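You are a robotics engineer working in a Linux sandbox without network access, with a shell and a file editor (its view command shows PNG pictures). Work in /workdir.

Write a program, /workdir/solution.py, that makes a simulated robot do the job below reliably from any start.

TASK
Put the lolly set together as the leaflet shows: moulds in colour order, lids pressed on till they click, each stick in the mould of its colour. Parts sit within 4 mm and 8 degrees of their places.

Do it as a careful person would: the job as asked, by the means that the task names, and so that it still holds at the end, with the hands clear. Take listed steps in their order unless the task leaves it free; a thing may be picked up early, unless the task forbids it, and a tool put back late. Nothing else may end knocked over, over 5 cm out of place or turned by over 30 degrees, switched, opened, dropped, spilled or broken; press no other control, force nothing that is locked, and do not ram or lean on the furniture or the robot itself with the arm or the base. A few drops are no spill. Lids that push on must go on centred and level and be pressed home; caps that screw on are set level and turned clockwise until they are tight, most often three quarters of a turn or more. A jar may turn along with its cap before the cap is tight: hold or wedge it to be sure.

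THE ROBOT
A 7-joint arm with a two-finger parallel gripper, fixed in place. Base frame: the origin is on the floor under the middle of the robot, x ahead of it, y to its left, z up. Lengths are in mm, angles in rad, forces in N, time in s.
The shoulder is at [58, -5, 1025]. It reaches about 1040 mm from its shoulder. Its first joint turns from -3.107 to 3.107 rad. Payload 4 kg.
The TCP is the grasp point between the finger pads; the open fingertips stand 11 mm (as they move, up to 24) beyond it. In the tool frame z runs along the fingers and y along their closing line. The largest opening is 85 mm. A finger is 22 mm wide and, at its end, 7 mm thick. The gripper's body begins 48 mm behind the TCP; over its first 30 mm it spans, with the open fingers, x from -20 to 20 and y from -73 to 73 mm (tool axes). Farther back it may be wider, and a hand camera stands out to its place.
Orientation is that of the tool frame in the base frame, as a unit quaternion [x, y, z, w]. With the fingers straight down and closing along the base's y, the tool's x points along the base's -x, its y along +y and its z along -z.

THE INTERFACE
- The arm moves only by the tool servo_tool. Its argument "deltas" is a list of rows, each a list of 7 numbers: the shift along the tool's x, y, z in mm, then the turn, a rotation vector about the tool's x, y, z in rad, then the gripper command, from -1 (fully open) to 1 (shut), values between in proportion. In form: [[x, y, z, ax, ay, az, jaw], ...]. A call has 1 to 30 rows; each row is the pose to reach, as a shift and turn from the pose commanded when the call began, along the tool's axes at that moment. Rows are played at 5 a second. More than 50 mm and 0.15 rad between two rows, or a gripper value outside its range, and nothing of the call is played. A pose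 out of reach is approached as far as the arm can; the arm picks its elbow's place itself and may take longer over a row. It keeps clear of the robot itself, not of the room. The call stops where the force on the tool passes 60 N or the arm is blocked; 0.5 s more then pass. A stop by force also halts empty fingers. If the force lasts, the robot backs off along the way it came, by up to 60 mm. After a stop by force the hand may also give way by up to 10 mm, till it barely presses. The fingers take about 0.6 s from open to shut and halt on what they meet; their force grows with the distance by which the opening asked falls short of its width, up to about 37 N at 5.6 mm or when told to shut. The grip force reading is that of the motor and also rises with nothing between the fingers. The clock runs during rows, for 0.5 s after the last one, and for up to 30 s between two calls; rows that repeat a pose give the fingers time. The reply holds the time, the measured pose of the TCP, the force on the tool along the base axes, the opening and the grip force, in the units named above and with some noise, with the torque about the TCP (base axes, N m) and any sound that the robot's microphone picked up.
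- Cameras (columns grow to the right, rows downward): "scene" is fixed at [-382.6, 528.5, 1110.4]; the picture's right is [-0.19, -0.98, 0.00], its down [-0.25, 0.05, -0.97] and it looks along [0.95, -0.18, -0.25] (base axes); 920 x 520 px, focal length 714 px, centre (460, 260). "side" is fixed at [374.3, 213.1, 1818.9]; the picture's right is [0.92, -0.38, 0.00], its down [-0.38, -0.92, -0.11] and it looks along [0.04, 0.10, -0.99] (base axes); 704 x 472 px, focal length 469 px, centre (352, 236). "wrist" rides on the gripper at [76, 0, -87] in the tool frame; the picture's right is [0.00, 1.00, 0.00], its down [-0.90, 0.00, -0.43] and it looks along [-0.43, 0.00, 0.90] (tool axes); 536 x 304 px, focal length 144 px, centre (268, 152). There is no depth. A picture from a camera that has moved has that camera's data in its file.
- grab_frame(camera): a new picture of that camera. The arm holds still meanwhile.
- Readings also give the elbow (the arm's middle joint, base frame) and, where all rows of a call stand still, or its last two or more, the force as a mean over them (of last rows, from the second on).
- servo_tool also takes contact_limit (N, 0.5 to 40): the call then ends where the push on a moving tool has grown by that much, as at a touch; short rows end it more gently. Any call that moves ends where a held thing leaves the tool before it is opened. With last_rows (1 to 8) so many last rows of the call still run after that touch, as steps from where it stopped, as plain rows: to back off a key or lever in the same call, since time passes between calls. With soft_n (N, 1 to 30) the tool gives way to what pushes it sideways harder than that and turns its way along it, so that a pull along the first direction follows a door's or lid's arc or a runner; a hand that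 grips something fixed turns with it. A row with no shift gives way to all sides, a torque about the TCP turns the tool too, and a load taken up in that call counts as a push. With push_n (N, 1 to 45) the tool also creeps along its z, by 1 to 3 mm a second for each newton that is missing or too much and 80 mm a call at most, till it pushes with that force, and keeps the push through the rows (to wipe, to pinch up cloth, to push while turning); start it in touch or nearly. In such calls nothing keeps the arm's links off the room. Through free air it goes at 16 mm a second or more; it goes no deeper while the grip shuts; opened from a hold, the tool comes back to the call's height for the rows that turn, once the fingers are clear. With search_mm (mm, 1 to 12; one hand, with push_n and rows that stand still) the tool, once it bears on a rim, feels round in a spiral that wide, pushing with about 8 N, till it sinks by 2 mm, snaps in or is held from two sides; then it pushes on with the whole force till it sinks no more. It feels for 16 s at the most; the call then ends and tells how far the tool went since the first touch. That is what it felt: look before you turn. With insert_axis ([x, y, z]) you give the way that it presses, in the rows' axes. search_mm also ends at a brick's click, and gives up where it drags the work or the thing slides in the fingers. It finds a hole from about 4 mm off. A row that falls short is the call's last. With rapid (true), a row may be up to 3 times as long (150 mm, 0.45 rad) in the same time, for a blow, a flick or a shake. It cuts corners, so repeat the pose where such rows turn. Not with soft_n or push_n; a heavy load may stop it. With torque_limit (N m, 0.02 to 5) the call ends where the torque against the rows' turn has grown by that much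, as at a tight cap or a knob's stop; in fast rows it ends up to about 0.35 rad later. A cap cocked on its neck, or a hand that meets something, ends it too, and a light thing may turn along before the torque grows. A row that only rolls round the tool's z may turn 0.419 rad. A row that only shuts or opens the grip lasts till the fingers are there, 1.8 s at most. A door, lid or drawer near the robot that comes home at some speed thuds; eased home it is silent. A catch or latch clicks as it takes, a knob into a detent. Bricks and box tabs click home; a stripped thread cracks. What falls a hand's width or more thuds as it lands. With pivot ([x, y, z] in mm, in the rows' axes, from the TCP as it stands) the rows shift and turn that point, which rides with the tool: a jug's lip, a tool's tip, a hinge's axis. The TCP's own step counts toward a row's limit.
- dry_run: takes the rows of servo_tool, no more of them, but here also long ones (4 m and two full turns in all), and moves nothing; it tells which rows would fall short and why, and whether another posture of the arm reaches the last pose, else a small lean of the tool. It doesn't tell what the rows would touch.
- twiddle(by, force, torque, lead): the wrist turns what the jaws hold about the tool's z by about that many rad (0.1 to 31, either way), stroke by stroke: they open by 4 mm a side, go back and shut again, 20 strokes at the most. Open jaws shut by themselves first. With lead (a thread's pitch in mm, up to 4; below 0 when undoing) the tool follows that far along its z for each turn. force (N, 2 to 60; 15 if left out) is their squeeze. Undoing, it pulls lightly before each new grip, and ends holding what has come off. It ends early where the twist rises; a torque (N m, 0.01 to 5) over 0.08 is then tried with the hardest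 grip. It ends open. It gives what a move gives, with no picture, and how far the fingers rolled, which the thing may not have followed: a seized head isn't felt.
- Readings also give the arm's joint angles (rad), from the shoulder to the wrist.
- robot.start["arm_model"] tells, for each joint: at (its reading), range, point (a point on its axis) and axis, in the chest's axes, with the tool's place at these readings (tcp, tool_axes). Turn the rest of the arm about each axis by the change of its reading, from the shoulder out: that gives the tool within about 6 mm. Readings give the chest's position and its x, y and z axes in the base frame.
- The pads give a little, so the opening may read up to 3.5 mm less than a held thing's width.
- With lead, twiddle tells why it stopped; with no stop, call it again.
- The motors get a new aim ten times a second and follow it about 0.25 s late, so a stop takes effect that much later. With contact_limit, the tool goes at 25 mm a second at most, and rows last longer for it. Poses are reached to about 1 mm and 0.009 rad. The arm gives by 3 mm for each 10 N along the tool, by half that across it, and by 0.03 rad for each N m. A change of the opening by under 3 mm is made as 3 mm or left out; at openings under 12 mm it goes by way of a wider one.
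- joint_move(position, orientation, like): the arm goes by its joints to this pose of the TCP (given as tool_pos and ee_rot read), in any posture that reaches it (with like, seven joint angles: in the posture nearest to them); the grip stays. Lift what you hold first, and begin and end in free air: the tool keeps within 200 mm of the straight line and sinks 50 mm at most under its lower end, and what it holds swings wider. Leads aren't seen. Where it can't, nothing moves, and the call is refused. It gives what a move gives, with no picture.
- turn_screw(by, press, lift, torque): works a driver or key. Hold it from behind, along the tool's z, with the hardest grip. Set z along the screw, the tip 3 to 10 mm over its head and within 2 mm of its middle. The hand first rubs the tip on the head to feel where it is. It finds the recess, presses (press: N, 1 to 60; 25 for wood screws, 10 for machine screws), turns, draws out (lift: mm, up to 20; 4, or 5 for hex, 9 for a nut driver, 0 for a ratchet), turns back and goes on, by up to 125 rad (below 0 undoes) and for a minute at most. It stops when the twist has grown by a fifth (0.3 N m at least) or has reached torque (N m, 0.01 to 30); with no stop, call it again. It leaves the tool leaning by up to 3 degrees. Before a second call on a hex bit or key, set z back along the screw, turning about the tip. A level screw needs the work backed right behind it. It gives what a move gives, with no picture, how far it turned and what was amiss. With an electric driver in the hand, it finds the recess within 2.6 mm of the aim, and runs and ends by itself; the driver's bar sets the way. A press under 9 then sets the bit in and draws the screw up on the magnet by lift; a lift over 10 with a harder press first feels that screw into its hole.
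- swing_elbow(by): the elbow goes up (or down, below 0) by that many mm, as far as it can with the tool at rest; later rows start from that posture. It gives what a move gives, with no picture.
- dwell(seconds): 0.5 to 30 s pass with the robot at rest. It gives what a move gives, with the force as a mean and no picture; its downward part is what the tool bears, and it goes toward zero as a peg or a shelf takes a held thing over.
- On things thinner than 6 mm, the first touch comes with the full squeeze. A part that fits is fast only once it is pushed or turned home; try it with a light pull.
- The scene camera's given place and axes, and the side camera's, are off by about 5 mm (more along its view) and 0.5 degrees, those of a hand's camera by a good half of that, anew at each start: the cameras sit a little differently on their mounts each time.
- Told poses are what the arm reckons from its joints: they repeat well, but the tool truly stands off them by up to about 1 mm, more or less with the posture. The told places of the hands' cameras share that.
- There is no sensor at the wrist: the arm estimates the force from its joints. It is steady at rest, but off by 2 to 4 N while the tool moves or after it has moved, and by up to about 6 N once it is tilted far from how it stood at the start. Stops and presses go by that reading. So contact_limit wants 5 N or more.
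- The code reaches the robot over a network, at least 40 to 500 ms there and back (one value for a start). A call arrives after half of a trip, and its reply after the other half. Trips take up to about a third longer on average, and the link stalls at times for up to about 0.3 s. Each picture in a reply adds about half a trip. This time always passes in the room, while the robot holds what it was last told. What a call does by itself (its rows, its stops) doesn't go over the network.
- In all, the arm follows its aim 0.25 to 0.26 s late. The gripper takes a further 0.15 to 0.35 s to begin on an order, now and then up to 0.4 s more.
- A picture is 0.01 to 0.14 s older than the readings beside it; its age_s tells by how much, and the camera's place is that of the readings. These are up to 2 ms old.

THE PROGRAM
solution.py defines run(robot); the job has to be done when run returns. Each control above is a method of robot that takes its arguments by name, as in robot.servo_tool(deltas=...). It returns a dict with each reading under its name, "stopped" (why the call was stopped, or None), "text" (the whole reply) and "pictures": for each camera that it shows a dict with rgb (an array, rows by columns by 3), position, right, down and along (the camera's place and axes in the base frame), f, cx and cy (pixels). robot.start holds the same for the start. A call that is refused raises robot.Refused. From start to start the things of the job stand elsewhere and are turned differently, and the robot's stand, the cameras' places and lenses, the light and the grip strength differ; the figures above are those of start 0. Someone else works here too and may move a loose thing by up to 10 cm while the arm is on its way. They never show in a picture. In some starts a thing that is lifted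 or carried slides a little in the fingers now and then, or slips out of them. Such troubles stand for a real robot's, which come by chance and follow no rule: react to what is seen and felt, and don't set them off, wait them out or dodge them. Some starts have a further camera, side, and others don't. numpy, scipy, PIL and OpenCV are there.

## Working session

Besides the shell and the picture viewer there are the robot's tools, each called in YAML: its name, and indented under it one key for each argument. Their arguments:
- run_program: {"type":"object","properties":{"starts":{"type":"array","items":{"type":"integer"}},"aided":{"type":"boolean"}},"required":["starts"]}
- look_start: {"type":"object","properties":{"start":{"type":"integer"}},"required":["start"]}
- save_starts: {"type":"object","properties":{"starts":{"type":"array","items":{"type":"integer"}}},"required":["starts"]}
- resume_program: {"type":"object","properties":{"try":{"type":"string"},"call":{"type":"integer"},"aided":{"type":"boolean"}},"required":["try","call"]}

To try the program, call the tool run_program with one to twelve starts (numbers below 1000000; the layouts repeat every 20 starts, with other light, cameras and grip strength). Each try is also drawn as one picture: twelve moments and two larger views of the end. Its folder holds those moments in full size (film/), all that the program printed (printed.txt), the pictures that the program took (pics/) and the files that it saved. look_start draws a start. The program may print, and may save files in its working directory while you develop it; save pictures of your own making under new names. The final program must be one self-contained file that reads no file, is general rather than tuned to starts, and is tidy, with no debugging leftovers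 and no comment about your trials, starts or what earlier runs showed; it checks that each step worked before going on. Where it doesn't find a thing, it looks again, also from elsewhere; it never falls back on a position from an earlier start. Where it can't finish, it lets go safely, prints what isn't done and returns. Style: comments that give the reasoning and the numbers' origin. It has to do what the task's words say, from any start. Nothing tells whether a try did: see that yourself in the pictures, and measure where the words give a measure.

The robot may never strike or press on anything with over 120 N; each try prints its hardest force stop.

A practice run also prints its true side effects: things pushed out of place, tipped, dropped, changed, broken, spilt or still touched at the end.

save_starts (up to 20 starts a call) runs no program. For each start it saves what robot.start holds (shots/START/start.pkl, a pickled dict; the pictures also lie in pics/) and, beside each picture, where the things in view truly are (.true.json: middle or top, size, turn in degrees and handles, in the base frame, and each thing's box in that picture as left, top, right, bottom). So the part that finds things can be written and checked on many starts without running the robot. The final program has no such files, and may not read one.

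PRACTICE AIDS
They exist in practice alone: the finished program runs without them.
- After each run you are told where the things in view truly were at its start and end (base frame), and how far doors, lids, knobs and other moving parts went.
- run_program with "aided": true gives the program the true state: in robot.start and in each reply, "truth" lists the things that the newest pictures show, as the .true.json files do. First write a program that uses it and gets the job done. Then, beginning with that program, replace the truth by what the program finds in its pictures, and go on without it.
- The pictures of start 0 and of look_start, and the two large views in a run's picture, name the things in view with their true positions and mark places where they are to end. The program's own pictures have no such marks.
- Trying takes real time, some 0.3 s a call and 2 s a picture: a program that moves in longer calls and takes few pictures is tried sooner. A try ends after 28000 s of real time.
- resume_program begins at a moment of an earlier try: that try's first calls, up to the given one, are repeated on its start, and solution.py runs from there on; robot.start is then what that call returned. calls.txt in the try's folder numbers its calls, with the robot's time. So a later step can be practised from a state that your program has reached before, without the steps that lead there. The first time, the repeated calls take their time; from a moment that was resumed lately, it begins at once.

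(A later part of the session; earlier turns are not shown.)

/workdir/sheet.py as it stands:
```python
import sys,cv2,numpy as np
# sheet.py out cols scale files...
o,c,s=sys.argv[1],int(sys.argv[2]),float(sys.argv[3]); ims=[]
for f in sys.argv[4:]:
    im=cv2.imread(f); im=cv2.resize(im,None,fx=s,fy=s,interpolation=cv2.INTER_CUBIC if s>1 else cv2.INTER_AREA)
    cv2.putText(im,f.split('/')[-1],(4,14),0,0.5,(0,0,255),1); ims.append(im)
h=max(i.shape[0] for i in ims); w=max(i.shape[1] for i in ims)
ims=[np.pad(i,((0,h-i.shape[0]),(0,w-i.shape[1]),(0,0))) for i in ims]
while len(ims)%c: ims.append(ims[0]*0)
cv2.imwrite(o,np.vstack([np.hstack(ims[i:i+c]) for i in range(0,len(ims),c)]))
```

View /workdir/v/a.jpg

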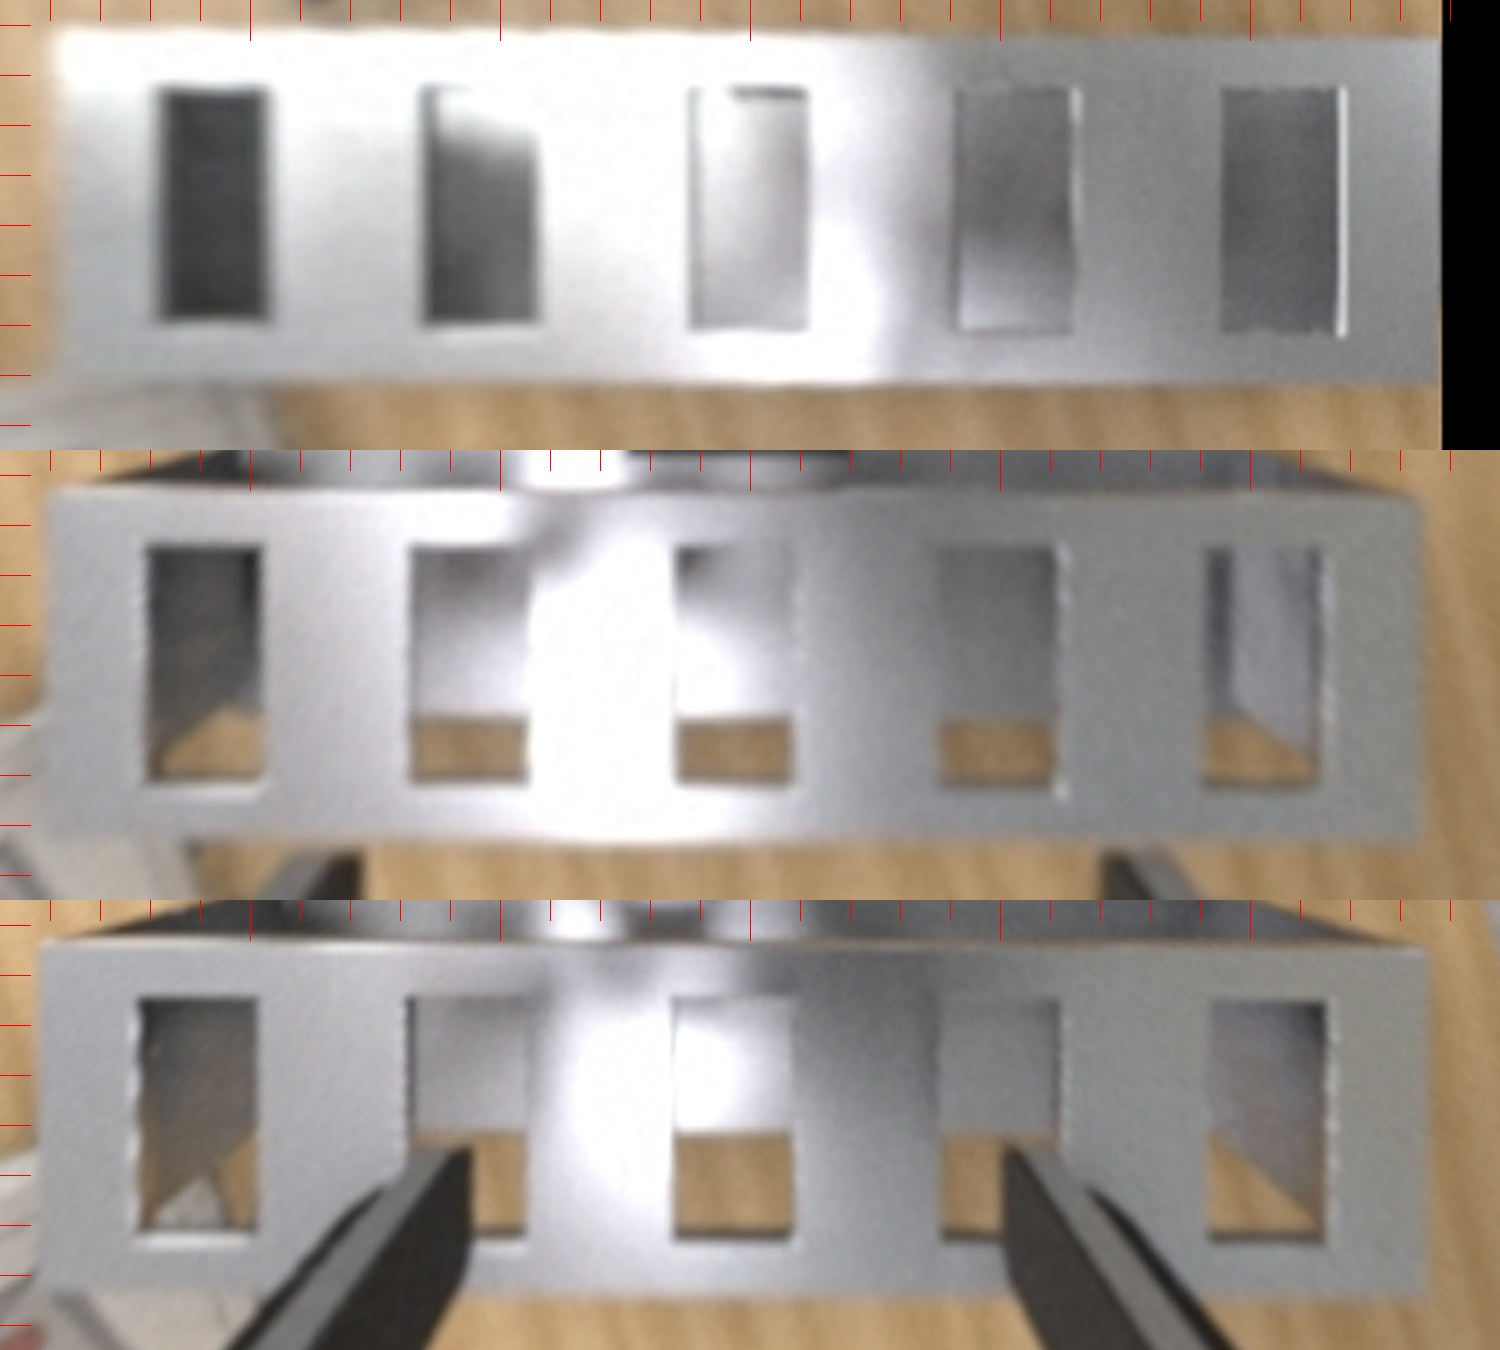

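```bash
mkdir -p /workdir/src; cd /workdir; cat > src/a_geom.py <<'E'
import cv2
import numpy as np
from scipy import ndimage
from scipy.spatial import ConvexHull
from scipy.spatial.transform import Rotation

# ----------------------------------------------------------------------------
# Poses: 4 x 4 matrices, in mm and rad
# ----------------------------------------------------------------------------

UP = np.array([0.0, 0.0, 1.0])
norm = np.linalg.norm


def pose(rot=None, pos=(0, 0, 0)):
    out = np.eye(4)
    if rot is not None:
        out[:3, :3] = rot
    out[:3, 3] = pos
    return out


def shift(x, y, z):
    return pose(pos=(x, y, z))


def turn(x, y, z):
    return pose(cv2.Rodrigues(np.array([x, y, z], float))[0])


def nudge(six):
    """The pose made of a shift (first three) and a rotation vector (last three)."""
    return pose(cv2.Rodrigues(np.array(six[3:6], float))[0], six[:3])


def rotvec(a):
    return Rotation.from_matrix(a[:3, :3]).as_rotvec()


def inverse(a):
    return pose(a[:3, :3].T, -a[:3, :3].T @ a[:3, 3])


def carry(a, points):
    return np.asarray(points, float) @ a[:3, :3].T + a[:3, 3]


def raised(a, height):
    return shift(0, 0, height) @ a


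def wrap(angle):
    return (angle + np.pi) % (2 * np.pi) - np.pi


def yaw_of(a):
    return np.arctan2(a[1, 0], a[0, 0])


def tilt_of(a):
    return np.arccos(np.clip(a[2, 2], -1, 1))


def flat_pose(x, y, z, yaw):
    return shift(x, y, z) @ turn(0, 0, yaw)


HALF_TURN = turn(0, 0, np.pi)
FINGERS_DOWN = turn(0, np.pi, 0)


def hand_pose(pos, heading, lean=(0, 0, 0)):
    """Fingers down with the camera looking toward `heading`, then leaned (base axes)."""
    return shift(*pos) @ turn(*lean) @ turn(0, 0, heading) @ FINGERS_DOWN


def heading_and_lean(tool):
    """The reverse of hand_pose."""
    axis = np.cross(-UP, tool[:3, 2])
    lean = axis / max(norm(axis), 1e-9) * np.arctan2(norm(axis), -tool[2, 2])
    return yaw_of(turn(*-lean) @ tool @ FINGERS_DOWN), lean
E
cat > src/d_arm.py <<'E'


# ----------------------------------------------------------------------------
# The arm
# ----------------------------------------------------------------------------

class Trouble(Exception):
    """A step did not go as planned; the caller looks again and tries anew."""


class Kinematics:
    """The arm with its elbow up, which is how it likes to stand."""

    def __init__(self, start):
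        model = start["arm_model"]
        points = np.array(model["point"], float)
        self.shoulder = np.array(start["chest position"]) + [*points[0, :2], points[1, 2]]
        self.upper = norm(points[3] - points[1])
        self.fore = norm(points[5] - points[3])
        self.hand = norm(np.array(model["tcp"]) - points[5])

    def bearing(self, pos):
        return np.arctan2(pos[..., 1] - self.shoulder[1], pos[..., 0] - self.shoulder[0])

    def around(self, bearing, radius, z):
        return np.array([self.shoulder[0] + radius * np.cos(bearing),
                         self.shoulder[1] + radius * np.sin(bearing), z])

    def posture(self, tools):
        """Length left to stretch, bend of the wrist and its roll, for one pose or many."""
        fingers = tools[..., :3, 2]
        wrist = tools[..., :3, 3] - self.hand * fingers - self.shoulder
        span, level = norm(wrist, axis=-1), norm(wrist[..., :2], axis=-1)
        at_wrist = np.arccos(np.clip(
            (self.fore ** 2 + span ** 2 - self.upper ** 2) / (2 * self.fore * span), -1, 1))
        slope = np.arctan2(wrist[..., 2], level) - at_wrist
        forearm = np.stack([wrist[..., 0] / level * np.cos(slope),
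                            wrist[..., 1] / level * np.cos(slope), np.sin(slope)], -1)
        bend = np.arccos(np.clip((forearm * fingers).sum(-1), -1, 1))
        hinge = np.cross(fingers, forearm)
        roll = np.arctan2((hinge * tools[..., :3, 0]).sum(-1), (hinge * tools[..., :3, 1]).sum(-1))
        return self.upper + self.fore - span, bend, roll

    def reaches(self, tools, spare=12.0):
        """The wrist bends to 2.04 rad and rolls to 3.05; keep off both, off the
        straight wrist, and off the tightly folded elbow."""
        slack, bend, roll = self.posture(tools)
        return (slack > spare) & (slack < 420) & (bend > 0.4) & (bend < 1.95) & (abs(roll) < 2.75)


def jaw_command(width):
    """Opening against command, as the gripper's own readings give it."""
    return float(np.interp(width, [0, 8.3, 17.3, 30.1, 41.9, 64.0, 85.1],
                           [1, 0.8, 0.6, 0.3, 0, -0.5, -1]))


class Arm:
    """Absolute moves on top of servo_tool, whose rows count from the commanded pose."""

    def __init__(self, robot):
        self.robot = robot
        self.kin = Kinematics(robot.start)
        self.take(robot.start)
        self.aim = self.at.copy()
        self.jaw = jaw_command(self.width)

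    def take(self, reply):
        self.reply = reply
        self.at = pose(Rotation.from_quat(reply["ee_rot"]).as_matrix(), reply["tool_pos"])
        self.width = reply["gripper_width"]
        self.force = np.array(reply.get("mean force", reply["force"]), float)

    def play(self, poses, **options):
        """Run through the poses; returns why the arm stopped early, or None."""
        poses = list(poses)
        while poses:
            back, rows = inverse(self.aim), []
            for target in poses[:30]:
                step = back @ target
                if rows and norm(rotvec(step)) > 2.8:  # a rotation vector flips at pi
                    break
                rows.append([*step[:3, 3], *rotvec(step), self.jaw])
            self.take(self.robot.servo_tool(deltas=np.array(rows).tolist(), **options))
            line = [self.aim] + poses[:len(rows)]
            poses = poses[len(rows):]
            if "out of reach" in self.reply["text"]:
                self.aim = self.at.copy()
                return "out of reach"
            if self.reply["stopped"]:
                self.aim = self.stop_on(line) if "row's line" in self.reply["stopped"] else self.at.copy()
                return self.reply["stopped"]
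            self.aim = line[-1]
        return None

    def stop_on(self, line):
        """After a touch the commanded pose lies on the rows' line, beside the tool."""
        fine = [p for a, b in zip(line, line[1:]) for p in between(a, b, 0.2, 0.01)]
        return min(fine, key=lambda p: norm(p[:3, 3] - self.at[:3, 3]))

    def line(self, target, step=35.0, rest=0, **options):
        poses = between(self.aim, target, step)
        return self.play(poses + poses[-1:] * rest, **options)

    def set_jaw(self, width):
        self.jaw = jaw_command(width)
        return self.play([self.aim])

    def path(self, start, end):
        """Poses from start to end. The hand turns the way round that the last joint
        allows, and is drawn in toward the robot wherever the line would overstretch it."""
        kin = self.kin
        (head0, lean0), (head1, lean1) = heading_and_lean(start), heading_and_lean(end)
        roll0, roll1 = kin.posture(start)[2], kin.posture(end)[2]
        if abs(roll0) > 2.3:  # near its ends only the joint itself tells which end it is
            joint = self.reply["joint angles"][6]
            roll0 = joint + wrap(roll0 - joint)
        rough = roll1 - roll0 + wrap(kin.bearing(end[:3, 3]) - kin.bearing(start[:3, 3]))
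        swing = rough + wrap(head1 - head0 - rough)
        count = int(max(norm(end[:3, 3] - start[:3, 3]) / 40,
                        np.hypot(swing, norm(lean1 - lean0)) / 0.135)) + 1
        poses = [start]
        for s in np.arange(1, count + 1) / count:
            here = hand_pose(start[:3, 3] * (1 - s) + end[:3, 3] * s, head0 + swing * s,
                             lean0 * (1 - s) + lean1 * s)
            for _ in range(60 if s < 1 else 0):
                slack, bend, _ = kin.posture(here)
                if slack > 12 and bend < 1.95:
                    break
                bearing = kin.bearing(here[:3, 3])
                here = shift(-4 * np.cos(bearing), -4 * np.sin(bearing), 0) @ here
            poses += between(poses[-1], here, 45.0, 0.145)
        return poses[1:]


def between(start, end, step=35.0, angle=0.13):
    """Even steps from start (left out) to end; the rows' limits are 50 mm and 0.15 rad."""
    delta = inverse(start) @ end
    six = np.r_[delta[:3, 3], rotvec(delta)]
    count = int(max(norm(six[:3]) / step, norm(six[3:]) / angle) - 1e-6) + 1
    return [start @ nudge(six * k / count) for k in range(1, count + 1)]
E
cat > ex3.py <<'E'

import pickle
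def run(robot):
    a=Arm(robot); k=a.kin; shots=[]; tr=robot.start['truth']
    def shot(tag):
        r=robot.grab_frame(camera='wrist')
        shots.append(dict(tag=tag,pic=r['pictures']['wrist'],truth=r.get('truth'),at=a.at,w=a.width))
    def go(T):
        p=a.path(a.aim,T); s=a.play(p+p[-1:])
        if s: print('STOP',s)
    rack=[t for t in tr if t['name']=='lolly rack'] or [dict(centre=[480,350,773])]
    a0=0.72
    def view(b,r,z,lean):
        return hand_pose(k.around(b,r,z),b+np.pi,np.array([np.sin(b),-np.cos(b),0])*lean)
    a.line(raised(a.aim,max(0,1060-a.aim[2,3])))
    go(view(a0,450,1090,0.25)); 
    a.take(robot.swing_elbow(by=80)); shot('over')
    for b,r in ((-.6,440),(-.6,600),(0,520),(.55,580),(.55,420)):
        go(view(a0+b,r,985,0.2)); shot('survey')
    c=np.array([t for s in shots for t in s['truth'] if t['name']=='lolly rack'][0]['centre']); b=k.bearing(c)
    go(hand_pose([c[0],c[1],960],b+np.pi))
    for h,z in ((-2.2,930),(-0.75,890),(0.75,930),(2.2,890)):
        T=hand_pose([c[0],c[1],z],b+np.pi+h); go(T); shot('rack')
    print(np.round(k.posture(a.at),2),a.reply['joint angles'])
    pickle.dump(shots,open('shots.pkl','wb'))
E
cat src/a_geom.py src/d_arm.py ex3.py > solution.py; python3 - <<'E'
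import pickle,numpy as np
from scipy.spatial.transform import Rotation as Rot
E=[];O=[]
for i in range(20):
    s=pickle.load(open(f'/workdir/shots/{i}/start.pkl','rb'))
    p=s['pictures']['wrist'];R=Rot.from_quat(s['ee_rot']).as_matrix();C=np.array([p['right'],p['down'],p['along']]).T
    E.append(Rot.from_matrix(R.T@C).as_rotvec());O.append(R.T@(p['position']-s['tool_pos']))
print(Rot.from_rotvec(np.mean(E,0)).as_matrix().round(4),np.std(E,0),np.mean(O,0),np.std(O,0))
E
```

```text
[[ 2.000e-04 -9.028e-01 -4.301e-01]
 [ 1.000e+00  2.000e-04 -1.000e-04]
 [ 2.000e-04 -4.301e-01  9.028e-01]] [0.0009998  0.00062073 0.00117288] [ 76.20891023  -0.10681692 -86.71306908] [0.2520904  0.40723683 0.14439916]
```

run_program:
  starts: [0,1]
  aided: true

```text
start 0: the program ran to its end; ended at 50 s after 25 calls; force stops 0; side effects: none; picture: runs/005_start0/film.png
truly, at the start (base frame, mm): lolly rack middle [482.0, 473.0, 773.0], turned -117.0 degrees; red lolly mould middle [380.0, 620.0, 793.0], turned -51.0 degrees; red lolly stick middle [714.0, 259.0, 800.0], turned -45.0 degrees; orange lolly mould middle [300.0, 680.0, 793.0], turned -98.0 degrees; orange lolly stick middle [814.0, 159.0, 800.0], turned -45.0 degrees; yellow lolly mould middle [355.0, 533.0, 793.0], turned -45.0 degrees; yellow lolly stick middle [681.0, 292.0, 800.0], turned -45.0 degrees; green lolly mould middle [214.0, 559.0, 793.0], turned -80.0 degrees; green lolly stick middle [782.0, 191.0, 800.0], turned -45.0 degrees; blue lolly mould middle [272.0, 523.0, 793.0], turned -90.0 degrees; blue lolly stick middle [748.0, 225.0, 800.0], turned -45.0 degrees; drip lid middle [721.0, 346.0, 755.0], turned -4.0 degrees; drip lid middle [613.0, 112.0, 755.0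], turned -113.0 degrees; drip lid middle [665.0, 199.0, 755.0], turned 168.0 degrees; drip lid middle [704.0, 114.0, 755.0], turned -45.0 degrees; drip lid middle [763.0, 71.0, 755.0], turned -128.0 degrees
truly, at the end (base frame, mm): lolly rack middle [482.0, 473.0, 773.0], turned -117.0 degrees; red lolly mould middle [380.0, 620.0, 793.0], turned -51.0 degrees; red lolly stick middle [714.0, 259.0, 800.0], turned -45.0 degrees; orange lolly mould middle [300.0, 680.0, 793.0], turned -98.0 degrees; orange lolly stick middle [814.0, 159.0, 800.0], turned -45.0 degrees; yellow lolly mould middle [355.0, 533.0, 793.0], turned -45.0 degrees; yellow lolly stick middle [681.0, 292.0, 800.0], turned -45.0 degrees; green lolly mould middle [214.0, 559.0, 793.0], turned -80.0 degrees; green lolly stick middle [782.0, 191.0, 800.0], turned -45.0 degrees; blue lolly mould middle [272.0, 523.0, 793.0], turned -90.0 degrees; blue lolly stick middle [748.0, 225.0, 800.0], turned -45.0 degrees; drip lid middle [721.0, 346.0, 755.0], turned -4.0 degrees; drip lid middle [613.0, 112.0, 755.0], turned -113.0 degrees; drip lid middle [665.0, 199.0, 755.0], turned 168.0 degrees; drip lid middle [704.0, 114.0, 755.0], turned -45.0 degrees; drip lid middle [763.0, 71.0, 755.0], turned -128.0 degrees
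STOP out of reach
[79.3   1.29 -2.2 ] [0.457, 1.307, -1.581, 0.918, 1.368, 1.738, 1.651]

start 1: the program ran to its end; ended at 51 s after 26 calls; force stops 0; side effects: none; picture: runs/005_start1/film.png
truly, at the start (base frame, mm): lolly rack middle [498.0, 232.0, 773.0], turned -149.0 degrees; red lolly mould middle [210.0, 449.0, 793.0], turned 22.0 degrees; red lolly stick middle [714.0, 117.0, 800.0], turned -45.0 degrees; orange lolly mould middle [421.0, 511.0, 793.0], turned 128.0 degrees; orange lolly stick middle [814.0, 18.0, 800.0], turned -45.0 degrees; yellow lolly mould middle [300.0, 330.0, 793.0], turned -103.0 degrees; yellow lolly stick middle [681.0, 150.0, 800.0], turned -45.0 degrees; green lolly mould middle [301.0, 580.0, 793.0], turned -8.0 degrees; green lolly stick middle [782.0, 50.0, 800.0], turned -45.0 degrees; blue lolly mould middle [337.0, 510.0, 793.0], turned 133.0 degrees; blue lolly stick middle [748.0, 84.0, 800.0], turned -45.0 degrees; drip lid middle [735.0, 173.0, 755.0], turned -14.0 degrees; drip lid middle [771.0, -3.0, 755.0], turned -125.0 degrees; drip lid middle [668.0, 78.0, 755.0], turned 99.0 degrees; drip lid middle [681.0, -132.0, 753.0], turned 91.0 degrees; drip lid middle [631.0, -79.0, 754.0], turned -151.0 degrees
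truly, at the end (base frame, mm): lolly rack middle [498.0, 232.0, 773.0], turned -149.0 degrees; red lolly mould middle [210.0, 449.0, 793.0], turned 22.0 degrees; red lolly stick middle [714.0, 117.0, 800.0], turned -45.0 degrees; orange lolly mould middle [421.0, 511.0, 793.0], turned 128.0 degrees; orange lolly stick middle [814.0, 18.0, 800.0], turned -45.0 degrees; yellow lolly mould middle [300.0, 330.0, 793.0], turned -103.0 degrees; yellow lolly stick middle [681.0, 150.0, 800.0], turned -45.0 degrees; green lolly mould middle [301.0, 580.0, 793.0], turned -8.0 degrees; green lolly stick middle [782.0, 50.0, 800.0], turned -45.0 degrees; blue lolly mould middle [337.0, 510.0, 793.0], turned 133.0 degrees; blue lolly stick middle [748.0, 84.0, 800.0], turned -45.0 degrees; drip lid middle [735.0, 173.0, 755.0], turned -14.0 degrees; drip lid middle [771.0, -3.0, 755.0], turned -125.0 degrees; drip lid middle [668.0, 78.0, 755.0], turned 99.0 degrees; drip lid middle [681.0, -132.0, 753.0], turned 91.0 degrees; drip lid middle [631.0, -79.0, 754.0], turned -151.0 degrees
STOP out of reach
[209.29   0.98  -2.2 ] [-0.173, 1.121, -1.485, 1.541, 1.115, 1.504, 1.349]
```

```bash
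cd /workdir; ls runs
```

```text
002_start1
003_start0
004_start0
005_start0
005_start1
```

```bash
cd /workdir; sed -i 's/roll = np.arctan2((hinge \* tools/roll = -np.arctan2((hinge * tools/' src/d_arm.py; python3 - <<'E'
import pickle,numpy as np
from scipy.spatial.transform import Rotation as Rot
np.set_printoptions(precision=2,suppress=True)
for f in ('005_start0','005_start1'):
  for s in pickle.load(open(f'/workdir/runs/{f}/shots.pkl','rb')):
    p=s['pic'];R=s['at'][:3,:3];C=np.array([p['right'],p['down'],p['along']]).T
    print(Rot.from_matrix(R.T@C).as_rotvec()*1000,R.T@(p['position']-s['at'][:3,3]),p['age_s'])
S=pickle.load(open('/workdir/runs/003_start0/shots.pkl','rb'))
for s in S[-15:]:
  if s['cam']=='wrist': print(s['pic']['position'],s['tool_pos'],s['pic']['along']*1000)
E
```

```text
[-348.92 -348.59 1543.56] [ 76.43  -0.14 -86.61] 0.049
[-349.39 -349.64 1542.32] [ 76.7   -0.25 -86.87] 0.052
[-348.5  -348.65 1544.21] [ 76.41  -0.03 -86.53] 0.054
[-347.02 -351.5  1544.81] [ 76.47   0.6  -86.57] 0.024
[-348.79 -349.24 1543.93] [ 76.47   0.12 -86.4 ] 0.041
[-349.29 -350.77 1544.14] [ 77.08  -0.01 -86.38] 0.043
[-349.16 -349.89 1544.95] [ 75.94   0.41 -86.35] 0.053
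[-349.31 -351.85 1542.01] [ 76.35  -0.35 -86.6 ] 0.052
[-347.56 -350.28 1545.37] [ 76.67   0.15 -86.48] 0.032
[-347.18 -348.16 1544.27] [ 76.29   0.87 -87.01] 0.026
[-347.24 -349.26 1541.14] [ 75.97   0.51 -86.87] 0.045
[-349.46 -347.51 1540.14] [ 76.17   0.36 -87.23] 0.052
[-348.81 -349.7  1541.5 ] [ 76.34   0.63 -86.6 ] 0.034
[-348.97 -349.06 1542.56] [ 76.27   0.96 -86.68] 0.054
[-349.1  -350.67 1541.44] [ 75.95   0.93 -86.62] 0.03
[-349.21 -350.47 1539.07] [ 76.5   -0.02 -87.33] 0.03
[-348.58 -347.87 1540.49] [ 76.21  -0.13 -86.93] 0.022
[-348.   -345.7  1540.56] [ 76.3   -0.75 -86.95] 0.054
[-348.58 -348.21 1539.25] [ 75.97   0.12 -86.45] 0.042
[-350.46 -349.31 1542.53] [ 75.87  -0.11 -86.67] 0.03
[ 313.6  573.7 1067.8] [383.3, 606.9, 982.0] [ 395.8  189.9 -898.5]
[ 313.6  573.8 1067.7] [383.3, 606.9, 982.1] [ 395.8  189.9 -898.5]
[ 313.6  573.8 1067.7] [383.3, 606.9, 982.0] [ 395.8  189.9 -898.5]
[ 313.6  573.8 1067.7] [383.3, 606.9, 982.0] [ 395.8  189.9 -898.5]
[ 313.6  573.7 1067.7] [383.3, 606.9, 982.0] [ 395.8  189.8 -898.5]
[ 313.6  573.7 1067.7] [383.3, 606.9, 982.0] [ 395.8  189.8 -898.5]
[ 313.6  573.8 1067.7] [383.3, 606.9, 982.0] [ 395.8  189.9 -898.5]
```

```bash
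cd /workdir; sed -i "s/        shots.append(dict(tag=tag,pic=r\['pictures'\]\['wrist'\],truth=r.get('truth'),at=a.at,w=a.width))/        at=a.at\n        if tag=='rack': a.take(robot.dwell(seconds=0.5))\n        shots.append(dict(tag=tag,pic=r['pictures']['wrist'],truth=r.get('truth'),at=at,after=a.at,w=a.width))/" ex3.py; grep -n after ex3.py; cat src/a_geom.py src/d_arm.py ex3.py > solution.py
```

```text
9:        shots.append(dict(tag=tag,pic=r['pictures']['wrist'],truth=r.get('truth'),at=at,after=a.at,w=a.width))
```

run_program:
  starts: [3,4,6,13,17,19]
  aided: true

```text
start 3: the program ran to its end; ended at 40 s after 27 calls; force stops 0; side effects: none; picture: runs/006_start3/film.png
truly, at the start (base frame, mm): lolly rack middle [435.0, 313.0, 773.0], turned 45.0 degrees; red lolly mould middle [150.0, 658.0, 785.0], turned 135.0 degrees; red lolly stick middle [647.0, 202.0, 800.0], turned -51.0 degrees; orange lolly mould middle [94.0, 534.0, 793.0], turned 118.0 degrees; orange lolly stick middle [735.0, 92.0, 800.0], turned -51.0 degrees; yellow lolly mould middle [227.0, 377.0, 793.0], turned -125.0 degrees; yellow lolly stick middle [618.0, 239.0, 800.0], turned -51.0 degrees; green lolly mould middle [267.0, 626.0, 793.0], turned -99.0 degrees; green lolly stick middle [707.0, 128.0, 800.0], turned -51.0 degrees; blue lolly mould middle [139.0, 467.0, 793.0], turned 170.0 degrees; blue lolly stick middle [677.0, 165.0, 800.0], turned -51.0 degrees; drip lid middle [484.0, 133.0, 755.0], turned 36.0 degrees; drip lid middle [636.0, 151.0, 755.0], turned -140.0 degrees; drip lid middle [579.0, 126.0, 755.0], turned -125.0 degrees; drip lid middle [562.0, 9.0, 755.0], turned 56.0 degrees; drip lid middle [703.0, 46.0, 755.0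], turned 50.0 degrees
truly, at the end (base frame, mm): lolly rack middle [435.0, 313.0, 773.0], turned 45.0 degrees; red lolly mould middle [150.0, 658.0, 785.0], turned 135.0 degrees; red lolly stick middle [647.0, 202.0, 800.0], turned -51.0 degrees; orange lolly mould middle [94.0, 534.0, 793.0], turned 118.0 degrees; orange lolly stick middle [735.0, 92.0, 800.0], turned -51.0 degrees; yellow lolly mould middle [227.0, 377.0, 793.0], turned -125.0 degrees; yellow lolly stick middle [618.0, 239.0, 800.0], turned -51.0 degrees; green lolly mould middle [267.0, 626.0, 793.0], turned -99.0 degrees; green lolly stick middle [707.0, 128.0, 800.0], turned -51.0 degrees; blue lolly mould middle [139.0, 467.0, 793.0], turned 170.0 degrees; blue lolly stick middle [677.0, 165.0, 800.0], turned -51.0 degrees; drip lid middle [484.0, 133.0, 755.0], turned 36.0 degrees; drip lid middle [636.0, 151.0, 755.0], turned -140.0 degrees; drip lid middle [579.0, 126.0, 755.0], turned -125.0 degrees; drip lid middle [562.0, 9.0, 755.0], turned 56.0 degrees; drip lid middle [703.0, 46.0, 755.0], turned 50.0 degrees
[216.44   0.97   2.19] [0.59, 0.585, -0.166, 1.593, 0.115, 0.97, 2.098]

start 4: the program ran to its end; ended at 41 s after 27 calls; force stops 0; side effects: none; picture: runs/006_start4/film.png
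truly, at the start (base frame, mm): lolly rack middle [562.0, 245.0, 773.0], turned 44.0 degrees; red lolly mould middle [238.0, 368.0, 793.0], turned 174.0 degrees; red lolly stick middle [742.0, 78.0, 800.0], turned -42.0 degrees; orange lolly mould middle [177.0, 426.0, 793.0], turned 44.0 degrees; orange lolly stick middle [847.0, -16.0, 800.0], turned -42.0 degrees; yellow lolly mould middle [335.0, 286.0, 793.0], turned 51.0 degrees; yellow lolly stick middle [707.0, 109.0, 800.0], turned -42.0 degrees; green lolly mould middle [443.0, 442.0, 793.0], turned -35.0 degrees; green lolly stick middle [814.0, 14.0, 800.0], turned -42.0 degrees; blue lolly mould middle [305.0, 512.0, 793.0], turned -23.0 degrees; blue lolly stick middle [777.0, 47.0, 800.0], turned -42.0 degrees; drip lid middle [645.0, 72.0, 755.0], turned 49.0 degrees; drip lid middle [719.0, 36.0, 755.0], turned -130.0 degrees; drip lid middle [708.0, -98.0, 755.0], turned -115.0 degrees; drip lid middle [685.0, -150.0, 751.0], turned -128.0 degrees; drip lid middle [866.0, 30.0, 755.0], turned 47.0 degrees
truly, at the end (base frame, mm): lolly rack middle [562.0, 245.0, 773.0], turned 44.0 degrees; red lolly mould middle [238.0, 368.0, 793.0], turned 174.0 degrees; red lolly stick middle [742.0, 78.0, 800.0], turned -42.0 degrees; orange lolly mould middle [177.0, 426.0, 793.0], turned 44.0 degrees; orange lolly stick middle [847.0, -16.0, 800.0], turned -42.0 degrees; yellow lolly mould middle [335.0, 286.0, 793.0], turned 51.0 degrees; yellow lolly stick middle [707.0, 109.0, 800.0], turned -42.0 degrees; green lolly mould middle [443.0, 442.0, 793.0], turned -35.0 degrees; green lolly stick middle [814.0, 14.0, 800.0], turned -42.0 degrees; blue lolly mould middle [305.0, 512.0, 793.0], turned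 -23.0 degrees; blue lolly stick middle [777.0, 47.0, 800.0], turned -42.0 degrees; drip lid middle [645.0, 72.0, 755.0], turned 49.0 degrees; drip lid middle [719.0, 36.0, 755.0], turned -130.0 degrees; drip lid middle [708.0, -98.0, 755.0], turned -115.0 degrees; drip lid middle [685.0, -150.0, 751.0], turned -128.0 degrees; drip lid middle [866.0, 30.0, 755.0], turned 47.0 degrees
[150.24   1.1    2.2 ] [0.415, 0.723, -0.068, 1.316, 0.051, 1.103, 2.164]

start 6: the program ran to its end; ended at 43 s after 27 calls; force stops 0; side effects: none; picture: runs/006_start6/film.png
truly, at the start (base frame, mm): lolly rack middle [517.0, 348.0, 773.0], turned 78.0 degrees; red lolly mould middle [253.0, 421.0, 793.0], turned 41.0 degrees; red lolly stick middle [714.0, 188.0, 800.0], turned -45.0 degrees; orange lolly mould middle [374.0, 555.0, 793.0], turned -95.0 degrees; orange lolly stick middle [814.0, 88.0, 800.0], turned -45.0 degrees; yellow lolly mould middle [457.0, 455.0, 756.0], turned -19.0 degrees; yellow lolly stick middle [681.0, 221.0, 800.0], turned -45.0 degrees; green lolly mould middle [130.0, 580.0, 785.0], turned 104.0 degrees; green lolly stick middle [782.0, 120.0, 800.0], turned -45.0 degrees; blue lolly mould middle [188.0, 486.0, 793.0], turned 147.0 degrees; blue lolly stick middle [748.0, 155.0, 800.0], turned -45.0 degrees; drip lid middle [693.0, 285.0, 753.0], turned 130.0 degrees; drip lid middle [637.0, 109.0, 755.0], turned -45.0 degrees; drip lid middle [663.0, 44.0, 755.0], turned -70.0 degrees; drip lid middle [581.0, 63.0, 755.0], turned 9.0 degrees; drip lid middle [701.0, -45.0, 755.0], turned 71.0 degrees
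truly, at the end (base frame, mm): lolly rack middle [517.0, 348.0, 773.0], turned 78.0 degrees; red lolly mould middle [253.0, 421.0, 793.0], turned 41.0 degrees; red lolly stick middle [714.0, 188.0, 800.0], turned -45.0 degrees; orange lolly mould middle [374.0, 555.0, 793.0], turned -95.0 degrees; orange lolly stick middle [814.0, 88.0, 800.0], turned -45.0 degrees; yellow lolly mould middle [457.0, 455.0, 756.0], turned -19.0 degrees; yellow lolly stick middle [681.0, 221.0, 800.0], turned -45.0 degrees; green lolly mould middle [130.0, 580.0, 785.0], turned 104.0 degrees; green lolly stick middle [782.0, 120.0, 800.0], turned -45.0 degrees; blue lolly mould middle [188.0, 486.0, 793.0], turned 147.0 degrees; blue lolly stick middle [748.0, 155.0, 800.0], turned -45.0 degrees; drip lid middle [693.0, 285.0, 753.0], turned 130.0 degrees; drip lid middle [637.0, 109.0, 755.0], turned -45.0 degrees; drip lid middle [663.0, 44.0, 755.0], turned -70.0 degrees; drip lid middle [581.0, 63.0, 755.0], turned 9.0 degrees; drip lid middle [701.0, -45.0, 755.0], turned 71.0 degrees
[135.68   1.14   2.2 ] [0.456, 0.792, -0.386, 1.237, 0.297, 1.162, 2.0]

start 13: the program ran to its end; ended at 46 s after 27 calls; force stops 0; side effects: none; picture: runs/006_start13/film.png
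truly, at the start (base frame, mm): lolly rack middle [429.0, 499.0, 773.0], turned 50.0 degrees; red lolly mould middle [243.0, 497.0, 793.0], turned 124.0 degrees; red lolly stick middle [679.0, 294.0, 800.0], turned -45.0 degrees; orange lolly mould middle [134.0, 668.0, 793.0], turned 26.0 degrees; orange lolly stick middle [779.0, 194.0, 800.0], turned -45.0 degrees; yellow lolly mould middle [369.0, 610.0, 793.0], turned -38.0 degrees; yellow lolly stick middle [646.0, 327.0, 800.0], turned -45.0 degrees; green lolly mould middle [279.0, 750.0, 793.0], turned -112.0 degrees; green lolly stick middle [747.0, 226.0, 800.0], turned -45.0 degrees; blue lolly mould middle [318.0, 660.0, 793.0], turned -53.0 degrees; blue lolly stick middle [712.0, 261.0, 800.0], turned -45.0 degrees; drip lid middle [516.0, 234.0, 755.0], turned 155.0 degrees; drip lid middle [633.0, 203.0, 755.0], turned -55.0 degrees; drip lid middle [822.0, 175.0, 751.0], turned -47.0 degrees; drip lid middle [554.0, 168.0, 755.0], turned -104.0 degrees; drip lid middle [664.0, 38.0, 752.0], turned -61.0 degrees
truly, at the end (base frame, mm): lolly rack middle [429.0, 499.0, 773.0], turned 50.0 degrees; red lolly mould middle [243.0, 497.0, 793.0], turned 124.0 degrees; red lolly stick middle [679.0, 294.0, 800.0], turned -45.0 degrees; orange lolly mould middle [134.0, 668.0, 793.0], turned 26.0 degrees; orange lolly stick middle [779.0, 194.0, 800.0], turned -45.0 degrees; yellow lolly mould middle [369.0, 610.0, 793.0], turned -38.0 degrees; yellow lolly stick middle [646.0, 327.0, 800.0], turned -45.0 degrees; green lolly mould middle [279.0, 750.0, 793.0], turned -112.0 degrees; green lolly stick middle [747.0, 226.0, 800.0], turned -45.0 degrees; blue lolly mould middle [318.0, 660.0, 793.0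], turned -53.0 degrees; blue lolly stick middle [712.0, 261.0, 800.0], turned -45.0 degrees; drip lid middle [516.0, 234.0, 755.0], turned 155.0 degrees; drip lid middle [633.0, 203.0, 755.0], turned -55.0 degrees; drip lid middle [822.0, 175.0, 751.0], turned -47.0 degrees; drip lid middle [554.0, 168.0, 755.0], turned -104.0 degrees; drip lid middle [664.0, 38.0, 752.0], turned -61.0 degrees
[90.36  1.26  2.2 ] [0.888, 0.876, -0.108, 1.009, 0.087, 1.262, 2.15]

start 17: the program ran to its end; ended at 40 s after 27 calls; force stops 0; side effects: none; picture: runs/006_start17/film.png
truly, at the start (base frame, mm): lolly rack middle [447.0, 274.0, 773.0], turned -148.0 degrees; red lolly mould middle [312.0, 448.0, 793.0], turned 31.0 degrees; red lolly stick middle [643.0, 127.0, 800.0], turned -46.0 degrees; orange lolly mould middle [358.0, 485.0, 793.0], turned 60.0 degrees; orange lolly stick middle [741.0, 25.0, 800.0], turned -46.0 degrees; yellow lolly mould middle [277.0, 239.0, 751.0], turned 115.0 degrees; yellow lolly stick middle [611.0, 160.0, 800.0], turned -46.0 degrees; green lolly mould middle [192.0, 391.0, 793.0], turned -90.0 degrees; green lolly stick middle [710.0, 58.0, 800.0], turned -46.0 degrees; blue lolly mould middle [92.0, 464.0, 793.0], turned 4.0 degrees; blue lolly stick middle [676.0, 93.0, 800.0], turned -46.0 degrees; drip lid middle [456.0, 32.0, 754.0], turned -90.0 degrees; drip lid middle [634.0, -71.0, 755.0], turned 35.0 degrees; drip lid middle [540.0, -57.0, 754.0], turned 10.0 degrees; drip lid middle [661.0, 36.0, 755.0], turned 34.0 degrees; drip lid middle [589.0, -112.0, 753.0], turned 21.0 degrees
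truly, at the end (base frame, mm): lolly rack middle [447.0, 274.0, 773.0], turned -148.0 degrees; red lolly mould middle [312.0, 448.0, 793.0], turned 31.0 degrees; red lolly stick middle [643.0, 127.0, 800.0], turned -46.0 degrees; orange lolly mould middle [358.0, 485.0, 793.0], turned 60.0 degrees; orange lolly stick middle [741.0, 25.0, 800.0], turned -46.0 degrees; yellow lolly mould middle [277.0, 239.0, 751.0], turned 115.0 degrees; yellow lolly stick middle [611.0, 160.0, 800.0], turned -46.0 degrees; green lolly mould middle [192.0, 391.0, 793.0], turned -90.0 degrees; green lolly stick middle [710.0, 58.0, 800.0], turned -46.0 degrees; blue lolly mould middle [92.0, 464.0, 793.0], turned 4.0 degrees; blue lolly stick middle [676.0, 93.0, 800.0], turned -46.0 degrees; drip lid middle [456.0, 32.0, 754.0], turned -90.0 degrees; drip lid middle [634.0, -71.0, 755.0], turned 35.0 degrees; drip lid middle [540.0, -57.0, 754.0], turned 10.0 degrees; drip lid middle [661.0, 36.0, 755.0], turned 34.0 degrees; drip lid middle [589.0, -112.0, 753.0], turned 21.0 degrees
[231.28   0.94   2.2 ] [0.565, 0.552, -0.072, 1.648, 0.047, 0.942, 2.161]

start 19: the program ran to its end; ended at 46 s after 27 calls; force stops 0; side effects: none; picture: runs/006_start19/film.png
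truly, at the start (base frame, mm): lolly rack middle [546.0, 308.0, 773.0], turned 30.0 degrees; red lolly mould middle [350.0, 610.0, 793.0], turned 4.0 degrees; red lolly stick middle [714.0, 188.0, 800.0], turned -45.0 degrees; orange lolly mould middle [436.0, 573.0, 793.0], turned 152.0 degrees; orange lolly stick middle [814.0, 88.0, 800.0], turned -45.0 degrees; yellow lolly mould middle [386.0, 349.0, 751.0], turned -5.0 degrees; yellow lolly stick middle [681.0, 221.0, 800.0], turned -45.0 degrees; green lolly mould middle [172.0, 544.0, 793.0], turned -71.0 degrees; green lolly stick middle [782.0, 120.0, 800.0], turned -45.0 degrees; blue lolly mould middle [257.0, 411.0, 793.0], turned -58.0 degrees; blue lolly stick middle [748.0, 155.0, 800.0], turned -45.0 degrees; drip lid middle [577.0, 164.0, 754.0], turned 96.0 degrees; drip lid middle [663.0, -20.0, 755.0], turned 83.0 degrees; drip lid middle [678.0, 132.0, 755.0], turned 0.0 degrees; drip lid middle [718.0, 70.0, 755.0], turned 43.0 degrees; drip lid middle [858.0, 124.0, 755.0], turned -146.0 degrees
truly, at the end (base frame, mm): lolly rack middle [546.0, 308.0, 773.0], turned 30.0 degrees; red lolly mould middle [350.0, 610.0, 793.0], turned 4.0 degrees; red lolly stick middle [714.0, 188.0, 800.0], turned -45.0 degrees; orange lolly mould middle [436.0, 573.0, 793.0], turned 152.0 degrees; orange lolly stick middle [814.0, 88.0, 800.0], turned -45.0 degrees; yellow lolly mould middle [386.0, 349.0, 751.0], turned -5.0 degrees; yellow lolly stick middle [681.0, 221.0, 800.0], turned -45.0 degrees; green lolly mould middle [172.0, 544.0, 793.0], turned -71.0 degrees; green lolly stick middle [782.0, 120.0, 800.0], turned -45.0 degrees; blue lolly mould middle [257.0, 411.0, 793.0], turned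 -58.0 degrees; blue lolly stick middle [748.0, 155.0, 800.0], turned -45.0 degrees; drip lid middle [577.0, 164.0, 754.0], turned 96.0 degrees; drip lid middle [663.0, -20.0, 755.0], turned 83.0 degrees; drip lid middle [678.0, 132.0, 755.0], turned 0.0 degrees; drip lid middle [718.0, 70.0, 755.0], turned 43.0 degrees; drip lid middle [858.0, 124.0, 755.0], turned -146.0 degrees
[134.67   1.14   2.2 ] [0.164, 0.927, -0.883, 1.222, 0.7, 1.295, 1.745]
```

```bash
cd /workdir; python3 - <<'E'
import pickle,numpy as np,glob
from scipy.spatial.transform import Rotation as Rot
np.set_printoptions(precision=2,suppress=True)
for f in sorted(glob.glob('/workdir/runs/006*/shots.pkl'))[:3]:
  for s in pickle.load(open(f,'rb')):
    if s['tag']!='rack': continue
    p=s['pic'];C=np.array([p['right'],p['down'],p['along']]).T
    print(*[x for k in ('at','after') for x in (Rot.from_matrix(s[k][:3,:3].T@C).as_rotvec()*1000,s[k][:3,:3].T@(p['position']-s[k][:3,3]))])
E
python3 sheet.py v/a.jpg 3 1.1 $(ls runs/006_start6/pics/*wrist.png | tail -10 | head -9) $(ls runs/006_start17/pics/*wrist.png | sed -n '2p;4p;6p')
```

```text
[-349.73 -352.02 1541.17] [ 76.6    0.5  -86.49] [-347.52 -350.13 1544.35] [ 76.42   0.8  -86.5 ]
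[-345.63 -348.81 1545.54] [ 75.81   0.65 -86.82] [-345.88 -348.37 1543.59] [ 75.81   0.5  -86.92]
[-348.3  -347.06 1545.73] [ 76.09  -0.36 -87.27] [-348.66 -346.45 1542.97] [ 76.18  -0.56 -87.17]
[-350.15 -349.53 1545.16] [ 76.6   -0.03 -86.9 ] [-350.41 -349.09 1543.2 ] [ 76.7   -0.29 -86.5 ]
[-347.89 -348.67 1540.73] [ 76.31  -0.02 -86.4 ] [-347.53 -349.29 1543.5 ] [ 76.21   0.29 -86.3 ]
[-349.4  -348.04 1543.75] [ 76.65   0.46 -86.9 ] [-349.65 -347.6  1541.8 ] [ 76.55   0.32 -86.8 ]
[-349.53 -350.21 1543.01] [ 75.98   0.49 -86.36] [-349.65 -347.41 1540.74] [ 75.89   0.37 -86.78]
[-349.21 -349.67 1543.28] [ 76.02  -0.21 -87.  ] [-346.13 -350.13 1542.98] [ 75.88  -0.01 -86.83]
[-348.83 -349.61 1541.99] [ 76.76  -0.52 -86.39] [-348.4  -348.05 1545.25] [ 76.64  -0.32 -86.41]
[-347.68 -349.64 1543.06] [ 76.88   0.5  -86.69] [-349.09 -347.98 1543.53] [ 76.66   0.36 -86.8 ]
[-349.98 -348.35 1543.13] [ 76.48   0.69 -86.61] [-349.98 -348.35 1543.13] [ 76.33   0.52 -86.61]
[-349.09 -349.83 1542.41] [ 75.78   0.13 -87.05] [-349.09 -349.83 1542.41] [ 75.65   0.07 -86.95]
```

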